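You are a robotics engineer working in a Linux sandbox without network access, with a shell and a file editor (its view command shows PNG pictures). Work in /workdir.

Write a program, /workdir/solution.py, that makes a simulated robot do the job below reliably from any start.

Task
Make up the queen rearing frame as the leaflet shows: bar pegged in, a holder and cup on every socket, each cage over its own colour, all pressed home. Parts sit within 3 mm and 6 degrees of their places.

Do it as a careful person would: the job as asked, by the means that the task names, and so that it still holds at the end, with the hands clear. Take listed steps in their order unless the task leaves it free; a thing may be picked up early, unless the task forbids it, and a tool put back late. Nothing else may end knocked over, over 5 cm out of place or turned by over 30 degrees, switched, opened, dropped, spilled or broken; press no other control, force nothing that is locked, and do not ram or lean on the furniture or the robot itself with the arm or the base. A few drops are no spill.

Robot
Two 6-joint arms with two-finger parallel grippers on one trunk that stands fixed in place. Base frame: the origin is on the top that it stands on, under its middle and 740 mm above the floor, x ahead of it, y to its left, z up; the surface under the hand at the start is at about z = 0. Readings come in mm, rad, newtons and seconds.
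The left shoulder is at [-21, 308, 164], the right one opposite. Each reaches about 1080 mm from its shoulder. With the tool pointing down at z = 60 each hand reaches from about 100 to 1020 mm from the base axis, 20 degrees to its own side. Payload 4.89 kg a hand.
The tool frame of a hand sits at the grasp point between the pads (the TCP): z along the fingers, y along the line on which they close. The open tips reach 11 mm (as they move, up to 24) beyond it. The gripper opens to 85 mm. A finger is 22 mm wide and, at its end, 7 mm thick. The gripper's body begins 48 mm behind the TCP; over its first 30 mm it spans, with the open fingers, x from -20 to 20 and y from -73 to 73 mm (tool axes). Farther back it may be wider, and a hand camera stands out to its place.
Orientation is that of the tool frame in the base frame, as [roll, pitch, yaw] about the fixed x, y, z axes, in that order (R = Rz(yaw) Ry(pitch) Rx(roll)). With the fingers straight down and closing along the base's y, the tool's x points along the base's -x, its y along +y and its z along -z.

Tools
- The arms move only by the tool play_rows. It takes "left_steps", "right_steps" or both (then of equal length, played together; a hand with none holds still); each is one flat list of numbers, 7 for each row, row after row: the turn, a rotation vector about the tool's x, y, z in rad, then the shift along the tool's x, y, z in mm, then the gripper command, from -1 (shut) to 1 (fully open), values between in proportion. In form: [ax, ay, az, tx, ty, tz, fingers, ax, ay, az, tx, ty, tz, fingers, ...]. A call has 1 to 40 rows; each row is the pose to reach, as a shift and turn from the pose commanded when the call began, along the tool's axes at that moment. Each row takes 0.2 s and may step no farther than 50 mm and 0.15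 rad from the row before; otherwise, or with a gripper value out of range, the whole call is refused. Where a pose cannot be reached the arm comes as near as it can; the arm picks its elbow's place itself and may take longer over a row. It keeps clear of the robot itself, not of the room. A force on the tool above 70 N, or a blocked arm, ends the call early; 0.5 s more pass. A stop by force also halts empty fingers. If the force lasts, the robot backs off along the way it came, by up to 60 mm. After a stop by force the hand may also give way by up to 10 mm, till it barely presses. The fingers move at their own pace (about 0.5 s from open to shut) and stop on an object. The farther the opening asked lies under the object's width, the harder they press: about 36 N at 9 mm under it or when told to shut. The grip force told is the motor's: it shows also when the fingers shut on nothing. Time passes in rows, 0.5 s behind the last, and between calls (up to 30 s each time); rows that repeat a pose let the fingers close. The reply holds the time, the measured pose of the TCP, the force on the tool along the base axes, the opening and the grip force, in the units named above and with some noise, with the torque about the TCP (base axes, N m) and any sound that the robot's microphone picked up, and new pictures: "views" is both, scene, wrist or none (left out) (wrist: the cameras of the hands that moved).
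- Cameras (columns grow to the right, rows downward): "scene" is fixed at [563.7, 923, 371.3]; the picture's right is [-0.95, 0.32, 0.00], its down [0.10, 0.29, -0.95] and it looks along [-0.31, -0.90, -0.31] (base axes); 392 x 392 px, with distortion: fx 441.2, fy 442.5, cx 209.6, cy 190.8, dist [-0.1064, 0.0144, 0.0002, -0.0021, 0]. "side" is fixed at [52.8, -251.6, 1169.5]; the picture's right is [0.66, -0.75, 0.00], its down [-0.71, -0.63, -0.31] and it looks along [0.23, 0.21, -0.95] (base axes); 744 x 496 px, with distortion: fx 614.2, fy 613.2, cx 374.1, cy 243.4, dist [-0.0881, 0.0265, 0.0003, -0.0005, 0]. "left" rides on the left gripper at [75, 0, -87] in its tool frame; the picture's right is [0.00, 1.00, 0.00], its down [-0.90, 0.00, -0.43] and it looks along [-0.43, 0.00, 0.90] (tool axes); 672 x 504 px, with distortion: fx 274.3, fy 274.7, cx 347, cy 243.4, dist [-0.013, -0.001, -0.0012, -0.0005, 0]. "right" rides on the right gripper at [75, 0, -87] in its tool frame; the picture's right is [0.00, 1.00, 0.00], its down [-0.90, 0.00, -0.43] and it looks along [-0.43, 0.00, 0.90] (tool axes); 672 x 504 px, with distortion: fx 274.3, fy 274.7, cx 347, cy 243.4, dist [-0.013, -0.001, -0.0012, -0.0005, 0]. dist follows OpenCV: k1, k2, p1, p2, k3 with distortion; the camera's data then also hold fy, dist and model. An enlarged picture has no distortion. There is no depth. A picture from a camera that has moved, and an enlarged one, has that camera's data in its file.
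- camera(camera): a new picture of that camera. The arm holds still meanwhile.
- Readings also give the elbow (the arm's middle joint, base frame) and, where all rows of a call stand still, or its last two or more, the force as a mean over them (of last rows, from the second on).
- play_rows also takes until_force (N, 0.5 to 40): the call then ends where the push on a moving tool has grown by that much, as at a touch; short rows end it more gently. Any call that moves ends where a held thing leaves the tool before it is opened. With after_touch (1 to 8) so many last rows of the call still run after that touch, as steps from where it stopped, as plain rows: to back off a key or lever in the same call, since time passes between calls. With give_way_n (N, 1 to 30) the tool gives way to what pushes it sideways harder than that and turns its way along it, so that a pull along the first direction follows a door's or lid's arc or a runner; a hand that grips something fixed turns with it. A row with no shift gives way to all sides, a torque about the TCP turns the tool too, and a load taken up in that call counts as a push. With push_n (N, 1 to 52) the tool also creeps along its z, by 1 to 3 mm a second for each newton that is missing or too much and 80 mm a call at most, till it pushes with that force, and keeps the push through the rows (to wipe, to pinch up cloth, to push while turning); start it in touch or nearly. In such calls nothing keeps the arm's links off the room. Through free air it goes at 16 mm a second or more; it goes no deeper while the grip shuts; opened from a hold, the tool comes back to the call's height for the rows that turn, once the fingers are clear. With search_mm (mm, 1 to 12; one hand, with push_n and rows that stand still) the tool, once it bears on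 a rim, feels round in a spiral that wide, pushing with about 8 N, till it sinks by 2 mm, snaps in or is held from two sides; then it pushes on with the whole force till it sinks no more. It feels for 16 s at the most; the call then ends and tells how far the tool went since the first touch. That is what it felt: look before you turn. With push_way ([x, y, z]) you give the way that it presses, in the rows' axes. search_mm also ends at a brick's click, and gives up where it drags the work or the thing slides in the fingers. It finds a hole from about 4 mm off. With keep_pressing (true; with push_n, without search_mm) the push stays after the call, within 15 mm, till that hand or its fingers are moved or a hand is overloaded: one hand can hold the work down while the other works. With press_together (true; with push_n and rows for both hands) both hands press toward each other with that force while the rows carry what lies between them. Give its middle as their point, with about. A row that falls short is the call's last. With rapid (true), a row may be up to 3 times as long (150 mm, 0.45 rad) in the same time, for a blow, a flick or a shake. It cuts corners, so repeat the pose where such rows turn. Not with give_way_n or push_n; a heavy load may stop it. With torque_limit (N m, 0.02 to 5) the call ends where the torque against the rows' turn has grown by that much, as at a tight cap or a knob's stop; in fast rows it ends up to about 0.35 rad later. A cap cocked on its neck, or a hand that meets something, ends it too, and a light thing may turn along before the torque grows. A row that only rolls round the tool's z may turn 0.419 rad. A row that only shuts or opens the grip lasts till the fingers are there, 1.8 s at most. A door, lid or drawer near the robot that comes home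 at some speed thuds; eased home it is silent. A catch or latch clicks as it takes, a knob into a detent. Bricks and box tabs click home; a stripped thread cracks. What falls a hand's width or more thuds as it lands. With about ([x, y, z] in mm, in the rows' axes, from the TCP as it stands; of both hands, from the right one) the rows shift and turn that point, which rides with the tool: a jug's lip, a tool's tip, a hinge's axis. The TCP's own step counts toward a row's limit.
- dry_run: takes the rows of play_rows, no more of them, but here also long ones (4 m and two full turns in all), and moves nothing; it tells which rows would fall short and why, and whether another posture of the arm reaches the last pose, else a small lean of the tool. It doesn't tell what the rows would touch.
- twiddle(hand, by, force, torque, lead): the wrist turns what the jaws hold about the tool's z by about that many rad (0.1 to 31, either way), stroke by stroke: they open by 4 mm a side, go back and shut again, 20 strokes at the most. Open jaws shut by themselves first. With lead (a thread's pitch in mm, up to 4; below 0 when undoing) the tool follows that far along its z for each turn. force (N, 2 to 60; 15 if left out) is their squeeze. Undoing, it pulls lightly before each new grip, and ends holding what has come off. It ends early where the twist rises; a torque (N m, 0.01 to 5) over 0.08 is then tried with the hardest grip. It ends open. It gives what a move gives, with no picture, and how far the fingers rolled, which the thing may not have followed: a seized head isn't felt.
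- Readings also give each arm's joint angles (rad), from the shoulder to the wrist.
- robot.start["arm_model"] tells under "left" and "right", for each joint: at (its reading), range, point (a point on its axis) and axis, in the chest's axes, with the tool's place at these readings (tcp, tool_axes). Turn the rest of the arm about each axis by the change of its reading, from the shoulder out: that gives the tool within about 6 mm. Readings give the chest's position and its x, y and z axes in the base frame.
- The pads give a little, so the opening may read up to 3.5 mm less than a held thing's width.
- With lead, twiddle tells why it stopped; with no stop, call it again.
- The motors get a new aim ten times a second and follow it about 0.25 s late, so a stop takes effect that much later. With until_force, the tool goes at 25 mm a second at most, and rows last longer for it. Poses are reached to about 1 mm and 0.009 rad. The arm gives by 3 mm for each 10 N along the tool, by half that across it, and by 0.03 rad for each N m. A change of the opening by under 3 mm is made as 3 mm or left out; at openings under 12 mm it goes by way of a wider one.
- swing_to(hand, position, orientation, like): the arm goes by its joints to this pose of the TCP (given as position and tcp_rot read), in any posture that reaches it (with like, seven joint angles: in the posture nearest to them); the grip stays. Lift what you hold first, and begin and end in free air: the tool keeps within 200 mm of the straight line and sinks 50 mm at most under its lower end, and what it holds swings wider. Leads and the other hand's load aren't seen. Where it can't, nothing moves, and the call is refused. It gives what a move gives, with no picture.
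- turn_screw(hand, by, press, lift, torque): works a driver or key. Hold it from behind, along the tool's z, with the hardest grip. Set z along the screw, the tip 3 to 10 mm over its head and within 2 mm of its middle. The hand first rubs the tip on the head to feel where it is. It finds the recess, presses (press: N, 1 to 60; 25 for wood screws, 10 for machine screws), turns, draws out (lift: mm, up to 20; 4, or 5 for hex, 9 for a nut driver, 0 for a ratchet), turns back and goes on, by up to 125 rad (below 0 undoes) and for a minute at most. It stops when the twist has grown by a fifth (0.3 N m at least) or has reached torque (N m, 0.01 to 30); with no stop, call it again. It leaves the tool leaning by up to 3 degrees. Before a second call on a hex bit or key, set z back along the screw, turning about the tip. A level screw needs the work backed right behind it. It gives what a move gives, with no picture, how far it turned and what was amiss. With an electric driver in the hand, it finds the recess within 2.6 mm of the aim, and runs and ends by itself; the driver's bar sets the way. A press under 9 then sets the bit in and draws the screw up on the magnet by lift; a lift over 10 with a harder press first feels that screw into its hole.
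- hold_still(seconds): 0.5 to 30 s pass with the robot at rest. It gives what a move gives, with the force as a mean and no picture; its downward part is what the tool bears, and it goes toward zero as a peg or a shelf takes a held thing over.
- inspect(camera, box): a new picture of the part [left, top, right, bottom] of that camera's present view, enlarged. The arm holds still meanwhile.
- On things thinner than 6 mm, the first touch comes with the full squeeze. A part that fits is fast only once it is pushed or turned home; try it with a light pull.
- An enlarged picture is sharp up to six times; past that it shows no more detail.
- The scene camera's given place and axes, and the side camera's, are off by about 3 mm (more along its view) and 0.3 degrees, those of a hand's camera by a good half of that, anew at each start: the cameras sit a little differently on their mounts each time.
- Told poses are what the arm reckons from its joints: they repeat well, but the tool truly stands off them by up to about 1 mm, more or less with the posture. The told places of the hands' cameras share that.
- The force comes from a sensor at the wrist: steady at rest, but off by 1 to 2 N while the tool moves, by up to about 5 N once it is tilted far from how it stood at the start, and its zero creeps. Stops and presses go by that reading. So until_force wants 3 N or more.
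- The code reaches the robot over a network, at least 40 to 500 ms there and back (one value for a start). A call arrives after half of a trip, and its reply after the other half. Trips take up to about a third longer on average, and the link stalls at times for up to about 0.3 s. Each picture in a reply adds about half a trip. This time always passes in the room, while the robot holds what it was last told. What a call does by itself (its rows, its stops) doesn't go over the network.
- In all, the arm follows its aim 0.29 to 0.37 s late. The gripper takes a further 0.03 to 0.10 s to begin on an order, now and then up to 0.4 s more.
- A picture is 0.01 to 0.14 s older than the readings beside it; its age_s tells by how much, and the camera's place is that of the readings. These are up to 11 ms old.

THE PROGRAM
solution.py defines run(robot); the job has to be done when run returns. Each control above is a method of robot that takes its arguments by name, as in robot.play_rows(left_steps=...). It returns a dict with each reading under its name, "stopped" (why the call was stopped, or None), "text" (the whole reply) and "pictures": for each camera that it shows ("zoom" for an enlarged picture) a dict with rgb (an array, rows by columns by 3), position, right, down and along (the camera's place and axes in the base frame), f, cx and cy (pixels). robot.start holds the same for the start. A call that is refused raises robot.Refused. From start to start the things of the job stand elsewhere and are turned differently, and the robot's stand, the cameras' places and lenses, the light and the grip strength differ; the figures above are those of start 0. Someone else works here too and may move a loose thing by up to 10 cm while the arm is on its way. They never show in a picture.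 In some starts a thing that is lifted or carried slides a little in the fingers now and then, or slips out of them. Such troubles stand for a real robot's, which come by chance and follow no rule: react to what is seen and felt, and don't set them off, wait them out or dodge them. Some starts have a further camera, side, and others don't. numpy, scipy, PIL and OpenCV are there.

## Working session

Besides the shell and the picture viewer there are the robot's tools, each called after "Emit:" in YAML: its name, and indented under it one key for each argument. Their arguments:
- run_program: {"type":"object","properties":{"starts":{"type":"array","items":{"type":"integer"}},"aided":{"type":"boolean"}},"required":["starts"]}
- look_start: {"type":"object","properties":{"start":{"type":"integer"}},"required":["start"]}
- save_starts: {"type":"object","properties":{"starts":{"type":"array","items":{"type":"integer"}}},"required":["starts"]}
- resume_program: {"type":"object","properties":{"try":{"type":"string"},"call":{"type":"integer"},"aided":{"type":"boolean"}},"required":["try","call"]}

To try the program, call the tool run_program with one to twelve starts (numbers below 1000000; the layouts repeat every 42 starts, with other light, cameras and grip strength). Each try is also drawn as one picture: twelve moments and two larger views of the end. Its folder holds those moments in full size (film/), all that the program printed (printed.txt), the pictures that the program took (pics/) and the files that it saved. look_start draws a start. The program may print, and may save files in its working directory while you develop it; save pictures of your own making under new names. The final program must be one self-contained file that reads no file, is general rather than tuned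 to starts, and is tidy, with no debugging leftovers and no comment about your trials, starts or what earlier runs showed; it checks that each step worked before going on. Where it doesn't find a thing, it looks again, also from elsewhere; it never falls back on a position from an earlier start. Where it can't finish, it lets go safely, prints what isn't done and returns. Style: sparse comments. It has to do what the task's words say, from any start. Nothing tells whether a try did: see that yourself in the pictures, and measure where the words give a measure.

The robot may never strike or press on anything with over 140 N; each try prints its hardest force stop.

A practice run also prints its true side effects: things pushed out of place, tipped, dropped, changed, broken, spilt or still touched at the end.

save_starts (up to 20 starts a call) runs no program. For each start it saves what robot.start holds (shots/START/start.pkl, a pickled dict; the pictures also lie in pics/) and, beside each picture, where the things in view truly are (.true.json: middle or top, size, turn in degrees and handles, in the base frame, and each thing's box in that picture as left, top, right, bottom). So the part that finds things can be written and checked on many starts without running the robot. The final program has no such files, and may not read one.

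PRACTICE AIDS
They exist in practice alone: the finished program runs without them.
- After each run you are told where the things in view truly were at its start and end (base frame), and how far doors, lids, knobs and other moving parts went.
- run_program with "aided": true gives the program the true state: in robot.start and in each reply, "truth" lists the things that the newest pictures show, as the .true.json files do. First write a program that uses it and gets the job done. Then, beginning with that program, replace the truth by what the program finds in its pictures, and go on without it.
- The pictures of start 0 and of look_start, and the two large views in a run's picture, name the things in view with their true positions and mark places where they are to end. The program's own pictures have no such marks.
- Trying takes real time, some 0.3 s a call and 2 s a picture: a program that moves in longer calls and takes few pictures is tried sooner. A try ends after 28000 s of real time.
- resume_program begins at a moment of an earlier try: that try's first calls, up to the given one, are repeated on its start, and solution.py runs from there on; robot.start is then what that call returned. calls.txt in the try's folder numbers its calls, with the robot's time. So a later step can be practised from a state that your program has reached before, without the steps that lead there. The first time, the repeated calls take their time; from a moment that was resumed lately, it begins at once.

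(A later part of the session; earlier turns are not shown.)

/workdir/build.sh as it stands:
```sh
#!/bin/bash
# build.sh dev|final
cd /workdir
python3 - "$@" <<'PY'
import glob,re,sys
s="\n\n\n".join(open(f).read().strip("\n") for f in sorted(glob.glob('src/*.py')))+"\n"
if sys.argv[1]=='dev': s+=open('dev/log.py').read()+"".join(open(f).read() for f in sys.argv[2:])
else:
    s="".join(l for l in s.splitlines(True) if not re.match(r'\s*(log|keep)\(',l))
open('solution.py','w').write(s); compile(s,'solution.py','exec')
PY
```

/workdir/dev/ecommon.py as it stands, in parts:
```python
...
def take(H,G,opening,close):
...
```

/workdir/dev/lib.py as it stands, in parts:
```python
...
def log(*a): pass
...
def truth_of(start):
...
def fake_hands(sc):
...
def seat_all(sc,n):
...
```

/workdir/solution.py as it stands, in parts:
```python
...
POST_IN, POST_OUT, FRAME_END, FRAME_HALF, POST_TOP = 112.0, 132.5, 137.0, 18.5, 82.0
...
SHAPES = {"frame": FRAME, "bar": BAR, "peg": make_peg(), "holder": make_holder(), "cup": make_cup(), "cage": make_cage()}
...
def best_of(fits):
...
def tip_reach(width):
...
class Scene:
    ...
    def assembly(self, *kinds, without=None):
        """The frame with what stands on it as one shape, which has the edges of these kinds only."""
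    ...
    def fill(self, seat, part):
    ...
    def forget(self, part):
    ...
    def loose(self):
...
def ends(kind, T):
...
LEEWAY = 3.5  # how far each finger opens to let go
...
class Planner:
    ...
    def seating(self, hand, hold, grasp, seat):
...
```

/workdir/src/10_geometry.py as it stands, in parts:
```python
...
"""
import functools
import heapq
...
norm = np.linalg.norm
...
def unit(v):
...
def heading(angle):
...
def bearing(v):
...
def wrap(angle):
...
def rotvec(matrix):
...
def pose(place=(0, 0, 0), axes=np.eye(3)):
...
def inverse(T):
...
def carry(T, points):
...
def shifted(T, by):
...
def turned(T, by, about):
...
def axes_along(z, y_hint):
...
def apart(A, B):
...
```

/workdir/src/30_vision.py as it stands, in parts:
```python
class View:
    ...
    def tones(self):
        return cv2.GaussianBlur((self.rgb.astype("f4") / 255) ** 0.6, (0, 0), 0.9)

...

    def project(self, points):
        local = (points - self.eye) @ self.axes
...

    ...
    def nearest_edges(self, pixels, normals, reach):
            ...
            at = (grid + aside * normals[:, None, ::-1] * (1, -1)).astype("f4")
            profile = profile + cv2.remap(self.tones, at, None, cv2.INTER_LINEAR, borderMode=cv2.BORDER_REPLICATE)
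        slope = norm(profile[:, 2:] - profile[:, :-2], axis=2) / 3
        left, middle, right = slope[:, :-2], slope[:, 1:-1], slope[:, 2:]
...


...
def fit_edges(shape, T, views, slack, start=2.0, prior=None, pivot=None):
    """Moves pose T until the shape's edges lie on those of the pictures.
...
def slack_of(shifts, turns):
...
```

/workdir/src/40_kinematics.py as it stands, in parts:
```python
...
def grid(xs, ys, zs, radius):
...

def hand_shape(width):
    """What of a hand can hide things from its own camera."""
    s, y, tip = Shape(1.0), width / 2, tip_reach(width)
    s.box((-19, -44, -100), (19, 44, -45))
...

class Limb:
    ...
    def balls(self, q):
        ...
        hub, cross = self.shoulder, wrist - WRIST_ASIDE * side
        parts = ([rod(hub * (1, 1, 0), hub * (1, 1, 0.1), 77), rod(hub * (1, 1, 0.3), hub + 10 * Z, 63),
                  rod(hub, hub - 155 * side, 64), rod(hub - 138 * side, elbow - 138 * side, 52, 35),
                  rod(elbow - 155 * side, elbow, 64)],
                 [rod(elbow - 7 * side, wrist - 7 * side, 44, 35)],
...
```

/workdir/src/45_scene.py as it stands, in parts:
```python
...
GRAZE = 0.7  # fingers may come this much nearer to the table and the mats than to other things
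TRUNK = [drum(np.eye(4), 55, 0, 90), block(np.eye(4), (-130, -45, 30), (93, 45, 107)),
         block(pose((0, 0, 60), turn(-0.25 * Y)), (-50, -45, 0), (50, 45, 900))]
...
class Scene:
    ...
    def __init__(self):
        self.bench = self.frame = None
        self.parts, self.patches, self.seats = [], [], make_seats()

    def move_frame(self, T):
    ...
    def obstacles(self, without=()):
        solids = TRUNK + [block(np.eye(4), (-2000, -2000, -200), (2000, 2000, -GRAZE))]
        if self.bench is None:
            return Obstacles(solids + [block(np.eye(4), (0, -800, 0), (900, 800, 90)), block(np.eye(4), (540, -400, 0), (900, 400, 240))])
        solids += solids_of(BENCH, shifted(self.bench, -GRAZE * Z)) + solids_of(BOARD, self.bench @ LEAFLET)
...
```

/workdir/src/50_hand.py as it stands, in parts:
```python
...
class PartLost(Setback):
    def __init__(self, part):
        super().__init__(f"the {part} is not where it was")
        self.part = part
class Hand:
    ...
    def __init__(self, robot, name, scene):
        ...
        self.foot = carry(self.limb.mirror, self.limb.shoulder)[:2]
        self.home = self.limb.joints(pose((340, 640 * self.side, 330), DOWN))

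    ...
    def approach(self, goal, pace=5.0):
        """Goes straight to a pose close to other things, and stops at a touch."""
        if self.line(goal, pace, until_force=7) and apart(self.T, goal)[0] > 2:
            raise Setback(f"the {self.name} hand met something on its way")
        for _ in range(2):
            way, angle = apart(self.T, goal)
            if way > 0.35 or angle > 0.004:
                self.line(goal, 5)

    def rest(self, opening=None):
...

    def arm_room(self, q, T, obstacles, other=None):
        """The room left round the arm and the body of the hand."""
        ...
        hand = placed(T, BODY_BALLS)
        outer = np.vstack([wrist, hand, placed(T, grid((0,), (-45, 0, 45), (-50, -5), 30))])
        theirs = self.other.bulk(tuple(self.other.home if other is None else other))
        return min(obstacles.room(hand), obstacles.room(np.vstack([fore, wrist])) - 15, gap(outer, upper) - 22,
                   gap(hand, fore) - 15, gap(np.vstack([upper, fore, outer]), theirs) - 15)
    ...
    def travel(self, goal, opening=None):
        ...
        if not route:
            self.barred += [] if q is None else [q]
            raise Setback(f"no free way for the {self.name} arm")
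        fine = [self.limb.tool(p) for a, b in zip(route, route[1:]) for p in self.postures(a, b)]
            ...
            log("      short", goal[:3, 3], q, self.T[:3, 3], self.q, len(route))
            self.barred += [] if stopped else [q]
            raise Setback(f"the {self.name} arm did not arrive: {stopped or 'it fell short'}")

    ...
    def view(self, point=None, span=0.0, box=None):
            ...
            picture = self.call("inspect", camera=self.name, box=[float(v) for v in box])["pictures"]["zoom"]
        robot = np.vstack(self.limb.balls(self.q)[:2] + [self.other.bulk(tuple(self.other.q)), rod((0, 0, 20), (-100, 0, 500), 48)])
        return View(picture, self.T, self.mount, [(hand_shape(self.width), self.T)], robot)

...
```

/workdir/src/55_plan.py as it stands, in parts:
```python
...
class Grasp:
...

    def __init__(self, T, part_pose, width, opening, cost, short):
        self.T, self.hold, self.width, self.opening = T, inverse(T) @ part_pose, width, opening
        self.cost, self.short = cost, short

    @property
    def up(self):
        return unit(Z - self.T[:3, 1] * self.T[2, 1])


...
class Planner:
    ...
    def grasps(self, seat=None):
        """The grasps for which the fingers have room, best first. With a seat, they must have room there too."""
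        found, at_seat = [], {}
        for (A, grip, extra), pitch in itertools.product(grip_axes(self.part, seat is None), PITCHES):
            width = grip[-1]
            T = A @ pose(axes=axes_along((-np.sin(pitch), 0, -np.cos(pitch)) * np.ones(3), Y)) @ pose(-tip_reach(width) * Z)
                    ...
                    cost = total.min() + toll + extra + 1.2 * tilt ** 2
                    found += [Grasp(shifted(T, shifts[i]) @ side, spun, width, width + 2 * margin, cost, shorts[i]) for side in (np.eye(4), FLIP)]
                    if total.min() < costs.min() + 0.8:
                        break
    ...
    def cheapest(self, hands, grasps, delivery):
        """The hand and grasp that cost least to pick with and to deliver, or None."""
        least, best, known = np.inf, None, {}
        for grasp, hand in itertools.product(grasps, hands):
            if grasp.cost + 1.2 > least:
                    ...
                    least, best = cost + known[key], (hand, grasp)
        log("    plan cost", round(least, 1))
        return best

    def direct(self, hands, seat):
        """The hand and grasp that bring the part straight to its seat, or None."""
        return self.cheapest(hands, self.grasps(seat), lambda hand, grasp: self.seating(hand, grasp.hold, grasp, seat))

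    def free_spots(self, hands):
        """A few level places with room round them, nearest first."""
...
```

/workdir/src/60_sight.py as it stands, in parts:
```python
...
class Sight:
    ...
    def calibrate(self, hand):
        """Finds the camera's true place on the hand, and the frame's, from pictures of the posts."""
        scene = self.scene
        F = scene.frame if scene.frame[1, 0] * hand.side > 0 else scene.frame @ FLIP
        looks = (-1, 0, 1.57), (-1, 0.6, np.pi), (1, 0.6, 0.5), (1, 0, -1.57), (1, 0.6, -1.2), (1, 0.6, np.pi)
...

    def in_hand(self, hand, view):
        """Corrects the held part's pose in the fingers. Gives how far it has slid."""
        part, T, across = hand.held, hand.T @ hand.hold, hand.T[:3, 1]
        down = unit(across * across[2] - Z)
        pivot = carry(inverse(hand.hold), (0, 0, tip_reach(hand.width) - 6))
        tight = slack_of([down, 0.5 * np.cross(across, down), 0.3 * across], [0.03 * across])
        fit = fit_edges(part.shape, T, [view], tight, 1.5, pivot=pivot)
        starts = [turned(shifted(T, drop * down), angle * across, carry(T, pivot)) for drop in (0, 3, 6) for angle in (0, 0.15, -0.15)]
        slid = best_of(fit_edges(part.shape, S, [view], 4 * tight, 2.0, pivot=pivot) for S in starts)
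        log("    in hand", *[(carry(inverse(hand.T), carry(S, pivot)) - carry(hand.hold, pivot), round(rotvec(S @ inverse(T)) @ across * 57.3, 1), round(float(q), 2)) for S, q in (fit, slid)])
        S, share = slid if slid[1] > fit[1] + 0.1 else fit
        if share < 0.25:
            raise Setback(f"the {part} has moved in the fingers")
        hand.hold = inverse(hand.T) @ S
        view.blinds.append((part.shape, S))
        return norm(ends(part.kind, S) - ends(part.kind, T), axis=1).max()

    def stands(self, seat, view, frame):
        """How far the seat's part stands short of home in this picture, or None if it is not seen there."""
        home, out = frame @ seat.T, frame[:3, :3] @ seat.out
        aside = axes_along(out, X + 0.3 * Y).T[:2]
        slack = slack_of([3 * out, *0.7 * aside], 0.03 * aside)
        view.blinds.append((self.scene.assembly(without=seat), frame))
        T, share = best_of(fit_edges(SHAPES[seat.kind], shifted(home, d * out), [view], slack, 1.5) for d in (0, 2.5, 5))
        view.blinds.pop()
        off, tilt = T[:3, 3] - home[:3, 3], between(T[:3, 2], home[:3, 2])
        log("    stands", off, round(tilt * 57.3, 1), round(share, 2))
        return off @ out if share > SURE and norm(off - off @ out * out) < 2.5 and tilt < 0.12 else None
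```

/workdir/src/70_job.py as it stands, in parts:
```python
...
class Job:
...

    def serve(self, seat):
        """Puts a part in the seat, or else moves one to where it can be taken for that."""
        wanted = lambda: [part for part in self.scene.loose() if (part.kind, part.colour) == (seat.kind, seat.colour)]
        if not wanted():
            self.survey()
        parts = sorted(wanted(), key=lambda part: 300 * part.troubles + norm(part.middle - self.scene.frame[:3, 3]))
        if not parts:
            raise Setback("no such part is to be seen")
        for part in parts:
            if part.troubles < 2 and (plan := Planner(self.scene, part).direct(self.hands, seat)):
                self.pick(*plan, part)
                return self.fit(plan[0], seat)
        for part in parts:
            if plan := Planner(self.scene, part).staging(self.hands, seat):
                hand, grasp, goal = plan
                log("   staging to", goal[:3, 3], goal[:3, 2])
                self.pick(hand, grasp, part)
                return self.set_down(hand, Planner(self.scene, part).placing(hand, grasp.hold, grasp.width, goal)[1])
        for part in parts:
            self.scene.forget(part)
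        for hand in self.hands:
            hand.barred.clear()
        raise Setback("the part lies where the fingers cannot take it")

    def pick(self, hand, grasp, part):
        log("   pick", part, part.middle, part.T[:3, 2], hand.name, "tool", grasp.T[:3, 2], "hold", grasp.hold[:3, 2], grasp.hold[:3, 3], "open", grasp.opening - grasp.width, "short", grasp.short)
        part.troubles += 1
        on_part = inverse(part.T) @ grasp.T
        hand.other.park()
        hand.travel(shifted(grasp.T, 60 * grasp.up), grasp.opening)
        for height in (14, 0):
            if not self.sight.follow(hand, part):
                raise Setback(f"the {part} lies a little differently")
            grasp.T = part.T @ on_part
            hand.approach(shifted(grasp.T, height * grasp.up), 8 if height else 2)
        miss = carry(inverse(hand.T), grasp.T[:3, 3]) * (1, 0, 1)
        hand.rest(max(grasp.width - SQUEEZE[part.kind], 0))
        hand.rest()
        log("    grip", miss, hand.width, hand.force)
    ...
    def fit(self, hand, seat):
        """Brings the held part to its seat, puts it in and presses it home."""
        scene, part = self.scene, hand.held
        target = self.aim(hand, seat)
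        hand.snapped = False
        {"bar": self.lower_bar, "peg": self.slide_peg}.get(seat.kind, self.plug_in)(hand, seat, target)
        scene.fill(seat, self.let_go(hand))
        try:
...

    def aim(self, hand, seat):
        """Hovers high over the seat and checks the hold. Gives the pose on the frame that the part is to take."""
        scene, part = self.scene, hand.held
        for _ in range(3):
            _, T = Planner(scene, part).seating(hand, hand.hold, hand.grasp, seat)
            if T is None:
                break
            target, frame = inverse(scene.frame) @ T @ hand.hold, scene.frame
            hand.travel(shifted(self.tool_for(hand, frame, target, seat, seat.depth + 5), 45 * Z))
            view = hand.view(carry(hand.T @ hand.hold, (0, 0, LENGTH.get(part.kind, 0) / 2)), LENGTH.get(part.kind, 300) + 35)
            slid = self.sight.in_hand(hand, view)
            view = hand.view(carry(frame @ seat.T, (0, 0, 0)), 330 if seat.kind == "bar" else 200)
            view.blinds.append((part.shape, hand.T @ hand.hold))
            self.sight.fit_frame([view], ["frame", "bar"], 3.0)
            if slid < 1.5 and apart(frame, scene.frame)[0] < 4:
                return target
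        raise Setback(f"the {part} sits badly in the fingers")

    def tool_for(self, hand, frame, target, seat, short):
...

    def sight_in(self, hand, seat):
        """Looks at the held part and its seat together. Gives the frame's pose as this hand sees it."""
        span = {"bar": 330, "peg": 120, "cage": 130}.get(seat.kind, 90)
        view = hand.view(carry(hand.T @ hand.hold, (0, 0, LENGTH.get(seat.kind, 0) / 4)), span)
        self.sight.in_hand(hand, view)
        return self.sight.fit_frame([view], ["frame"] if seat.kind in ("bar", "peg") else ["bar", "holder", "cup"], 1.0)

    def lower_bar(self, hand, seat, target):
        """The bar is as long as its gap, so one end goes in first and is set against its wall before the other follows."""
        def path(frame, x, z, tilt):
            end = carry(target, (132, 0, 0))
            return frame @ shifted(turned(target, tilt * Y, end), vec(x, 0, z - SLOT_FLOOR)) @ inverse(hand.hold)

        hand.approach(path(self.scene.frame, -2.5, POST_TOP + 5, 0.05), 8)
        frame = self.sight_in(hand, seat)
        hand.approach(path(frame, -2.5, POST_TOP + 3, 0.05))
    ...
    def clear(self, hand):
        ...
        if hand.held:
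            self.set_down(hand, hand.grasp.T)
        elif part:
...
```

```bash
cd /workdir && cp -r src tmp/src_v1 && python3 - <<'E'
import re
def sub(f,a,b,n=1):
    s=open('src/'+f).read(); assert s.count(a)>=1,(f,a); assert n==0 or s.count(a)==n,(f,a,s.count(a)); open('src/'+f,'w').write(s.replace(a,b))
# vision
sub('30_vision.py','''        return cv2.GaussianBlur((self.rgb.astype("f4") / 255) ** 0.6, (0, 0), 0.9)''','''        return cv2.GaussianBlur((60000 * np.linspace(0, 1, 256) ** 0.6).astype("u2")[self.rgb], (0, 0), 0.9)''')
sub('30_vision.py','''borderMode=cv2.BORDER_REPLICATE)
        slope''','''borderMode=cv2.BORDER_REPLICATE) / 60000
        slope''')
# kinematics
sub('40_kinematics.py','''        parts = ([rod(hub * (1, 1, 0), hub * (1, 1, 0.1), 77), rod(hub * (1, 1, 0.3), hub + 10 * Z, 63),
                  rod(hub, hub - 155 * side, 64), rod(hub - 138 * side, elbow - 138 * side, 52, 35),
                  rod(elbow - 155 * side, elbow, 64)],''','''        parts = ([rod(hub, hub - 155 * side, 64), rod(hub - 138 * side, elbow - 138 * side, 52, 35), rod(elbow - 155 * side, elbow, 64)],''')
# scene
sub('45_scene.py','''        self.parts, self.patches, self.seats = [], [], make_seats()
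''','''        self.parts, self.patches, self.feet, self.seats = [], [], [], make_seats()
''')
sub('45_scene.py','''        if self.bench is None:
            return Obstacles(solids +''','''        solids += [drum(np.eye(4), *size, foot) for foot in self.feet for size in ARM_FOOT]
        if self.bench is None:
            return Obstacles(solids +''')
sub('45_scene.py','''TRUNK = [''','''ARM_FOOT = (78, 0, 29), (102, 29, 190)  # its flange, and the zone that the robot keeps its hands out of
TRUNK = [''')
# hand
sub('50_hand.py','''        self.home = self''','''        scene.feet.append(self.foot)
        self.home = self''')
sub('50_hand.py','''        if self.line(goal, pace, until_force=7) and apart(self.T, goal)[0] > 2:
            raise Setback(f"the {self.name} hand met something on its way")
        for _ in range(2):
            way, angle = apart(self.T, goal)
            if way > 0.35 or angle > 0.004:
                self.line(goal, 5)
''','''        touched = self.line(goal, pace, until_force=7)
        for _ in range(2):
            way, angle = apart(self.T, goal)
            if way < (2 if touched else 5) and (way > 0.35 or angle > 0.004):
                self.line(goal, 5)
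        if apart(self.T, goal)[0] > 2:
            log("      short", goal[:3, 3], self.T[:3, 3], self.q, self.force)
            self.bar(goal)
            raise Setback(f"the {self.name} hand {'met something' if touched else 'fell short'}")
''')
sub('50_hand.py','''    def arm_room(self''','''    def bar(self, T):
        self.barred += [q for q in [self.limb.joints(T)] if q is not None]

    def arm_room(self''')
sub('50_hand.py','''        outer = np.vstack([wrist, hand, placed(T, grid((0,), (-45, 0, 45), (-50, -5), 30))])
''','''        outer = np.vstack([wrist + (0, 0, 0, 9), hand, placed(T, FINGER_ZONE)])
''')
sub('50_hand.py','gap(outer, upper) - 22,','gap(outer, upper) - 16,')
sub('40_kinematics.py','''

def hand_shape''','''FINGER_ZONE = np.vstack([grid((0,), (-35, 35), (-45,), 30), grid((0,), (-15, 15), (0,), 25)])


def hand_shape''')
sub('50_hand.py','''            self.barred += [] if q is None else [q]
''','''            self.bar(goal)
''')
sub('50_hand.py','''            self.barred += [] if stopped else [q]
''','''            if not stopped:
                self.bar(goal)
''')
sub('50_hand.py','''        robot = np.vstack(self.limb.balls(self.q)[:2] + [self.other.bulk(tuple(self.other.q)), rod((0, 0, 20), (-100, 0, 500), 48)])
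''','''        robot = self.limb.balls(self.q)[:2] + [self.other.bulk(tuple(self.other.q)), rod((0, 0, 20), (-100, 0, 500), 48)]
        robot = np.vstack(robot + [rod((*foot, 0), (*foot, 140), 66) for foot in self.scene.feet])
''')
# plan
sub('55_plan.py','''    def __init__(self, T, part_pose, width, opening, cost, short):
        self.T, self.hold, self.width, self.opening = T, inverse(T) @ part_pose, width, opening
        self.cost, self.short = cost, short

    @property
    def up(self):
        return unit(Z - self.T[:3, 1] * self.T[2, 1])
''','''    def __init__(self, T, part_pose, width, opening, cost, short, cramped):
        self.T, self.hold, self.width, self.opening = T, inverse(T) @ part_pose, width, opening
        self.cost, self.short, self.up = cost, short, -T[:3, 2] if cramped else upward(T)


def upward(T):
    """The steepest way up that keeps a part between the fingers."""
    return unit(Z - T[:3, 1] * T[2, 1])
''')
sub('55_plan.py','''        found, at_seat = [], {}
''','''        found, at_seat = [], {}
        cramped = min(norm(self.part.middle[:2] - foot) for foot in self.scene.feet) < 165
''')
sub('55_plan.py','''                    found += [Grasp(shifted(T, shifts[i]) @ side, spun, width, width + 2 * margin, cost, shorts[i]) for side in (np.eye(4), FLIP)]
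''','''                    found += [Grasp(shifted(T, shifts[i]) @ side, spun, width, width + 2 * margin, cost, shorts[i], cramped)
                              for side in (np.eye(4), FLIP)]
''')
sub('55_plan.py','''        """The hand and grasp that cost least to pick with and to deliver, or None."""
        least, best, known = np.inf, None, {}
''','''        """The least cost of picking and delivering, with the hand and the grasp for that."""
        least, best, known = np.inf, (None, None), {}
''')
sub('55_plan.py','''        log("    plan cost", round(least, 1))
        return best
''','''        return least, *best
''')
sub('55_plan.py','''        """The hand and grasp that bring the part straight to its seat, or None."""
''','''        """The cost, hand and grasp of bringing the part straight to its seat."""
''')
s=open('src/55_plan.py').read(); i=s.index('    def free_spots'); s=s[:i]+'''    def free_spots(self):
        """A few level places with room round them, best first."""
        scene, found = self.scene, []
        spots = [carry(scene.bench, (x, y, 0)) for x in range(-180, 121, 20) for y in range(-460, 461, 20)]
        spots = [p * (1, 1, 0) + scene.level(p) * Z for p in spots if all(scene.level(p + 35 * d) == scene.level(p) for d in (X, -X, Y, -Y))]
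        spots.sort(key=lambda p: 0.3 * norm(p - self.part.middle) + abs(min(norm(p[:2] - foot) for foot in scene.feet) - 440) + 2 * max(250 - p[0], 0))
        for radius, p in itertools.product((110, 60), spots):
            if all(norm(p - other) > 90 for other in found) and self.obstacles.room(np.array([[*p + (radius + 1) * Z, radius]])) > 0.9:
                found.append(p)
        return found[:4]

    def staging(self, hands, seat):
        """The cost, hand, grasp and goal of moving the part to a free place from where it is easier to take to its seat."""
        kind, grasps, before, best = self.part.kind, self.grasps(), self.part.T, (np.inf, None, None, None)
        for spot in self.free_spots() if grasps and kind != "bar" else ():
            homeward = bearing(min((foot - spot[:2] for foot in self.scene.feet), key=norm))
            ways = [heading(homeward + off * np.pi / 4) for off in (0, 1, -1, 4, 3, -3, 2, -2)]
            goals = [pose(spot + RADIUS[kind] * Z - LENGTH[kind] / 2 * way, axes_along(way, np.cross(Z, way))) for way in ways]
            for goal in [pose(spot)] * (kind == "cup") + goals:
                cost, hand, grasp = self.cheapest(hands, grasps, lambda hand, grasp: self.placing(hand, grasp.hold, grasp.width, goal))
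                if cost + 3 < best[0]:
                    self.part.T = goal
                    onward = min(Planner(self.scene, self.part).direct(hands, seat)[0], 30)
                    self.part.T = before
                    best = min(best, (cost + onward, hand, grasp, goal), key=lambda plan: plan[0])
                    if onward < 7:
                        return best
        return best
'''
open('src/55_plan.py','w').write(s)
E
cat > tmp/t21.py <<'E'
import sys,time; sys.path.insert(0,'/workdir/dev')
from lib import *
rng=np.random.default_rng(int(sys.argv[1])); KIND={'cell cup':'cup','cup holder':'holder','queen cage':'cage','locking peg':'peg'}
k0=pickle.load(open('runs/025_start0/scenes.pkl','rb'))[0]
def scene_of(s):
    tr=truth_of(s); sc=Scene(); f=[t for t in tr if 'frame' in t['name']][0]
    return tr,sc,f
sc=Scene(); sc.bench=shifted(k0['bench'],-0*X); sc.frame=k0['frame']; hands=fake_hands(sc); seat_all(sc,5); seat=sc.seats[5]
for s in range(42):
    if s==26: continue
    for t in truth_of(s):
        c=np.array(t['centre'],float); d=norm(c[:2]-sc.feet[0])
        if t['name']=='cup holder' and (d<140 or norm(c[:2])<180):
            out=[]
            for k in range(3):
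                way=heading(rng.uniform(-np.pi,np.pi)); p=Part('holder',pose(c*(1,1,0)+8*Z-10.5*way,axes_along(way,np.cross(Z,way)))); sc.parts.append(p); t0=time.time()
                plan=Planner(sc,p).direct(hands,seat); r='d'
                if not plan[1]: plan=Planner(sc,p).staging(hands,seat); r='s'
                out.append('%4d:%s%s %4.1f (%2.0fs)'%(np.degrees(wrap(bearing(way)-bearing(c[:2]-sc.feet[0]))),r,plan[1].name[0].upper() if plan[1] else '-',plan[0],time.time()-t0)); sc.parts.remove(p)
            print(s,c[:2],round(d),*out,flush=True)
E
timeout 560 python3 tmp/t21.py 1
```

```text
0 [178. 407.] 119   10:dL  5.7 ( 1s)  168:sL  8.6 ( 4s) -121:sL  9.6 ( 5s)
3 [ 96. 287.] 138 -123:sL  7.9 ( 6s)    7:dL  4.4 ( 1s)   47:dL  4.4 ( 1s)
4 [176. 491.] 136   86:sL  9.1 ( 5s)  -64:dL  8.2 ( 1s)  -13:dL  4.4 ( 1s)
6 [179. 433.] 120 -176:sL  8.6 ( 4s)   84:sL  9.1 ( 6s)    7:dL  5.7 ( 1s)
7 [169. 352.] 129  -29:dL  5.7 ( 1s)  135:sL  8.6 ( 6s)  -38:dL  4.5 ( 1s)
7 [186. 435.] 127  -23:dL  5.7 ( 1s) -138:sL  9.8 ( 6s)  -41:dL  5.7 ( 1s)
8 [173. 366.] 125  -81:sL  9.3 ( 6s)  -60:dL  6.3 ( 1s)  115:sL  9.7 ( 6s)
9 [179. 371.] 129  -56:dL  5.7 ( 1s)   16:dL  5.7 ( 1s) -164:sL  8.5 ( 4s)
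11 [178. 389.] 122 -179:sL  8.4 ( 4s)   95:sL  9.1 ( 6s)   29:dL  5.7 ( 1s)
12 [175. 492.] 136 -112:sL  9.2 ( 6s) -154:sL  8.6 ( 6s)  137:sL  8.6 ( 6s)
14 [192. 415.] 132    7:dL  5.7 ( 1s) -136:sL  9.5 ( 6s)   46:dL  4.4 ( 1s)
16 [168. 357.] 125  129:sL  9.2 ( 6s)   70:dL 10.6 ( 1s) -179:sL  8.0 ( 4s)
18 [174. 466.] 123  172:sL  8.4 ( 4s)  -11:dL  5.7 ( 1s)  -36:dL  5.7 ( 1s)
19 [168. 373.] 118 -134:sL 10.7 ( 6s)   74:sL  9.6 ( 6s)  150:sL 10.4 ( 4s)
20 [142. 496.] 112   -9:dL  4.4 ( 1s) -129:sL 12.7 ( 6s)   79:sL 10.2 ( 6s)
22 [ 85. 295.] 127   82:sL  8.1 ( 7s)   82:sL  8.1 ( 6s)  169:sL  6.7 ( 6s)
22 [118.  80.] 345  -46:sL  6.2 ( 6s) -164:dR  9.2 ( 1s)  146:dL 14.8 ( 2s)
27 [120. 124.] 302 -178:sL  6.0 ( 6s)  -32:sL  6.2 ( 6s) -172:dR 15.7 ( 1s)
32 [176. 484.] 133 -140:sL  9.8 ( 5s) -179:sL  8.0 ( 4s)   98:sL  9.2 ( 6s)
33 [128. 314.] 126 -172:sL  6.8 ( 7s) -167:sL  7.4 ( 7s)   47:dL  5.7 ( 1s)
33 [32. 84.] 337   13:s-  inf ( 2s)  -82:sR 10.4 ( 8s)  147:dR 15.2 ( 2s)
33 [ 35. 174.] 247  174:sL  6.1 ( 7s) -143:dR 16.9 ( 2s)   17:dL 15.9 ( 2s)
36 [168. 361.] 123  -73:sL  9.9 ( 7s)   78:sL  9.0 ( 7s)  138:sL  8.9 ( 4s)
38 [173. 487.] 132  136:sL  8.6 ( 7s) -156:sL  8.6 ( 6s)  -37:dL  5.7 ( 1s)
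39 [157. 499.] 125  102:sL  9.1 ( 6s)  -66:dL  9.5 ( 2s)   -6:dL  4.4 ( 1s)
40 [176. 360.] 131 -143:sL  9.7 ( 6s)   89:sL  9.1 ( 6s)  178:sL  8.0 ( 4s)
```

```bash
cd /workdir && cat > dev/ed.py <<'E'
def sub(f,a,b,n=1):
    s=open('/workdir/src/'+f).read(); assert s.count(a)>=1,(f,a); assert n==0 or s.count(a)==n,(f,a,s.count(a)); open('/workdir/src/'+f,'w').write(s.replace(a,b))
def fn(f,name,new,indent='    '):
    """replace def `name` (up to the next def/class at the same or lower indent)"""
    import re
    s=open('/workdir/src/'+f).read(); m=list(re.finditer(r'^%sdef %s\('%(indent,name),s,re.M)); assert len(m)==1,(f,name,len(m)); i=m[0].start()
    e=re.search(r'\n\n+(?=%s(def |@)|\S)'%indent,s[i:]); j=i+e.start()+1 if e else len(s)
    open('/workdir/src/'+f,'w').write(s[:i]+new.strip('\n')+'\n'+s[j:] if new.strip() else s[:i]+s[j:].lstrip('\n'))
E
python3 - <<'E'
import sys; sys.path.insert(0,'dev')
from ed import *
sub('10_geometry.py','import functools','import copy\nimport functools')
sub('30_vision.py','''    def project(self''','''    def behind(self, shape, T):
        """The same picture, with one more thing in it that hides others."""
        view = copy.copy(self)
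        view.tones, view.blinds = self.tones, self.blinds + [(shape, T)]
        return view

    def project(self''')
fn('60_sight.py','follow','''
    def follow(self, hand, part, least):
        """Corrects a loose part's pose from the hand that hovers over it. Tells whether it lies as was thought."""
        kind, before = part.kind, part.T
        view = hand.view(part.middle, LENGTH.get(kind, 220) + 35)
        slack = slack_of([2 * X, 2 * Y, 0.3 * Z], [0.08 * Z, 0.01 * X, 0.01 * Y])
        T, share = fit_edges(part.shape, before, [view], slack, 1.5)
        log("    follow", carry(T, (0, 0, 10)) - carry(before, (0, 0, 10)), round(apart(T, before)[1] * 57.3, 1), round(share, 2))
        if share < least:
            raise PartLost(part)
        part.T = T
        return apart(T, before)[0] < 3 and apart(T, before)[1] < 0.12
''')
fn('60_sight.py','in_hand','''
    def in_hand(self, hand, view):
        """Corrects the held part's pose in the fingers. Gives how far it has slid."""
        part, T, across = hand.held, hand.T @ hand.hold, hand.T[:3, 1]
        views, down = [view.behind(self.scene.assembly(), self.scene.frame)], -upward(hand.T)
        pivot = carry(inverse(hand.hold), (0, 0, tip_reach(hand.width) - 6))
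        tight = slack_of([down, 0.5 * np.cross(across, down), 0.3 * across], [0.03 * across])
        S, share = fit_edges(part.shape, T, views, tight, 1.5, pivot=pivot)
        log("    in hand", carry(inverse(hand.T), carry(S, pivot)) - carry(hand.hold, pivot), round(rotvec(S @ inverse(T)) @ across * 57.3, 1), share)
        if share < 0.62:
            starts = [turned(shifted(T, drop * down), angle * across, carry(T, pivot)) for drop in (0, 3, 6, 10) for angle in (0, 0.15, -0.15)]
            S, share = best_of([(S, share + 0.1)] + [fit_edges(part.shape, P, views, 4 * tight, 2.0, pivot=pivot) for P in starts])
            log("       wide", carry(inverse(hand.T), carry(S, pivot)) - carry(hand.hold, pivot), round(rotvec(S @ inverse(T)) @ across * 57.3, 1), share)
        if share < 0.45:
            raise Setback(f"the {part} has moved in the fingers")
        hand.hold = inverse(hand.T) @ S
        return norm(ends(part.kind, S) - ends(part.kind, T), axis=1).max()

    def frame_past(self, hand, view, kinds, spread, wide):
        """The frame's pose as it shows past the held part; a wide picture is added if asked for or needed."""
        views = [view] + ([hand.view()] if wide else [])
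        try:
            return self.fit_frame([view.behind(hand.held.shape, hand.T @ hand.hold) for view in views], kinds, spread)
        except FrameLost:
            if wide:
                raise
            return self.frame_past(hand, view, kinds, spread, True)
''')
sub('60_sight.py','''        view.blinds.append((self.scene.assembly(without=seat), frame))
        T, share = best_of(fit_edges(SHAPES[seat.kind], shifted(home, d * out), [view], slack, 1.5) for d in (0, 2.5, 5))
        view.blinds.pop()
''','''        views = [view.behind(self.scene.assembly(without=seat), frame)]
        T, share = best_of(fit_edges(SHAPES[seat.kind], shifted(home, d * out), views, slack, 1.5) for d in (0, 2.5, 5))
''')
fn('70_job.py','serve','''
    def serve(self, seat):
        """Puts a part in the seat, or else moves one to where it can be taken for that."""
        wanted = lambda: [part for part in self.scene.loose() if (part.kind, part.colour) == (seat.kind, seat.colour)]
        if not wanted():
            self.survey()
        parts = sorted(wanted(), key=lambda part: norm(part.middle - self.scene.frame[:3, 3]))
        if not parts:
            raise Setback("no such part is to be seen")
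        part, hand, grasp, goal = self.choose(parts, seat)
        if hand is None:
            for hand in self.hands:
                hand.barred.clear()
            raise PartLost(parts[seat.tries % len(parts)], "lies where the fingers cannot take it")
        self.pick(hand, grasp, part, max(0.6 - 0.05 * seat.tries, SURE))
        if goal is None:
            self.fit(hand, seat)
        else:
            log("   staging to", goal[:3, 3], goal[:3, 2])
            self.set_down(hand, Planner(self.scene, part).placing(hand, grasp.hold, grasp.width, goal)[1])

    def choose(self, parts, seat):
        """The part, hand and grasp to go on with, and the goal on the table if the part cannot go straight to the seat."""
        least, best = np.inf, (None,) * 4
        for part in parts:
            if least > 6:
                cost, hand, grasp = Planner(self.scene, part).direct(self.hands, seat)
                log("    direct", cost)
                if cost + 4 * part.troubles < least:
                    least, best = cost + 4 * part.troubles, (part, hand, grasp, None)
        for part in parts:
            if least > 13:
                cost, *plan = Planner(self.scene, part).staging(self.hands, seat)
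                log("    staging", cost)
                if cost + 2 < least:
                    least, best = cost + 2, (part, *plan)
        return best
''')
sub('50_hand.py','''    def __init__(self, part):
        super().__init__(f"the {part} is not where it was")''','''    def __init__(self, part, why="is not where it was"):
        super().__init__(f"the {part} {why}")''')
sub('70_job.py','def pick(self, hand, grasp, part):','def pick(self, hand, grasp, part, least_share):')
sub('70_job.py','self.sight.follow(hand, part)','self.sight.follow(hand, part, least_share - 0.08 * (height == 0))')
fn('70_job.py','let_go','''
    def let_go(self, hand, up):
        part, hand.held = hand.held, None
        part.T = hand.T @ hand.hold
        hand.rest(hand.grasp.width + 2 * LEEWAY)
        hand.line(shifted(hand.T, 55 * up), 12)
        return part
''')
fn('70_job.py','set_down','''
    def set_down(self, hand, T, up=None):
        """Lays the held part down with the tool at T, and finds how it has come to lie."""
        up = upward(T) if up is None else up
        hand.travel(shifted(T, 50 * up))
        hand.line(shifted(T, 10 * up), 8, until_force=5)
        zero = hand.rest()
        hand.push(-up, (hand.T - T)[:3, 3] @ up + 1.5, 2.0, zero, 2.0)
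        part = self.let_go(hand, up)
        self.scene.forget(part)
        self.sight.rescan(part.middle)
''')
sub('70_job.py','scene.fill(seat, self.let_go(hand))','scene.fill(seat, self.let_go(hand, upward(hand.T)))')
sub('70_job.py','scene, part = self.scene, hand.held\n        target = self.aim','scene = self.scene\n        target = self.aim')
sub('70_job.py','self.set_down(hand, hand.grasp.T)','self.set_down(hand, hand.grasp.T, hand.grasp.up)')
fn('70_job.py','aim','''
    def aim(self, hand, seat):
        """Hovers high over the seat and checks the hold. Gives the pose on the frame that the part is to take."""
        scene, part = self.scene, hand.held
        for _ in range(3):
            _, T = Planner(scene, part).seating(hand, hand.hold, hand.grasp, seat)
            if T is None:
                break
            target, frame = inverse(scene.frame) @ T @ hand.hold, scene.frame
            aside = -50 * np.sign(frame[0, 1]) * frame[:3, 1] * (seat.kind == "bar")
            hand.travel(shifted(self.tool_for(hand, frame, target, seat, seat.depth + 5), 45 * Z + aside))
            view = hand.view(carry(hand.T @ hand.hold, (0, 0, LENGTH.get(part.kind, 0) / 2)), LENGTH.get(part.kind, 300) + 35)
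            slid = self.sight.in_hand(hand, view)
            self.sight.frame_past(hand, view, ["frame", "bar"], 3.0, True)
            if slid < 1.5 and apart(frame, scene.frame)[0] < 4:
                return target
        raise Setback(f"the {part} sits badly in the fingers")
''')
fn('70_job.py','sight_in','''
    def sight_in(self, hand, seat):
        """Looks at the held part and its seat together. Gives the frame's pose as this hand sees it."""
        span = {"bar": 330, "peg": 120, "cage": 130}.get(seat.kind, 90)
        view = hand.view(carry(hand.T @ hand.hold, (0, 0, LENGTH.get(seat.kind, 0) / 4)), span)
        self.sight.in_hand(hand, view)
        if seat.kind == "bar":
            return self.scene.frame
        kinds = ["frame", "bar"] if seat.kind == "peg" else ["bar", "holder", "cup"]
        return self.sight.frame_past(hand, view, kinds, 1.0, seat.kind == "peg")
''')
sub('70_job.py','''        hand.approach(path(self.scene.frame, -2.5, POST_TOP + 5, 0.05), 8)
''','''        hand.line(path(self.scene.frame, -2.5, POST_TOP + 30, 0.05), 15)
        hand.approach(path(self.scene.frame, -2.5, POST_TOP + 5, 0.05), 8)
''')
E
sed -n '/def lower_bar/,/def slide_peg/p' src/70_job.py; ./build.sh dev; python3 -m pyflakes solution.py 2>&1 | head
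```

```text
    def lower_bar(self, hand, seat, target):
        """The bar is as long as its gap, so one end goes in first and is set against its wall before the other follows."""
        def path(frame, x, z, tilt):
            end = carry(target, (132, 0, 0))
            return frame @ shifted(turned(target, tilt * Y, end), vec(x, 0, z - SLOT_FLOOR)) @ inverse(hand.hold)

        hand.line(path(self.scene.frame, -2.5, POST_TOP + 30, 0.05), 15)
        hand.approach(path(self.scene.frame, -2.5, POST_TOP + 5, 0.05), 8)
        frame = self.sight_in(hand, seat)
        hand.approach(path(frame, -2.5, POST_TOP + 3, 0.05))
        zero = hand.rest()
        try:
            for x, tilt in ((-2.5, 0.05), (1.5, 0.05), (1.5, 0), (0.9, 0)):
                if hand.line(path(frame, x, 72, tilt), 1.5, until_force=9):
                    raise Setback("the bar catches on a post")
                log("      bar", hand.rest() - zero, hand.T[:3, 3] - path(frame, x, 72, tilt)[:3, 3])
            home = path(frame, 0.9, SLOT_FLOOR, 0)
            place, _ = hand.push(-Z, hand.T[2, 3] - home[2, 3] + 1, LIMIT_IN_FINGERS["bar"], zero, 4.0)
            if place[2] - home[2, 3] > 5:
                raise Setback("the bar sticks in the slots")
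        except Setback:
            hand.line(shifted(hand.T, 45 * Z), 8)
            raise

    def slide_peg(self, hand, seat, target):
python3.13: No module named pyflakes
```

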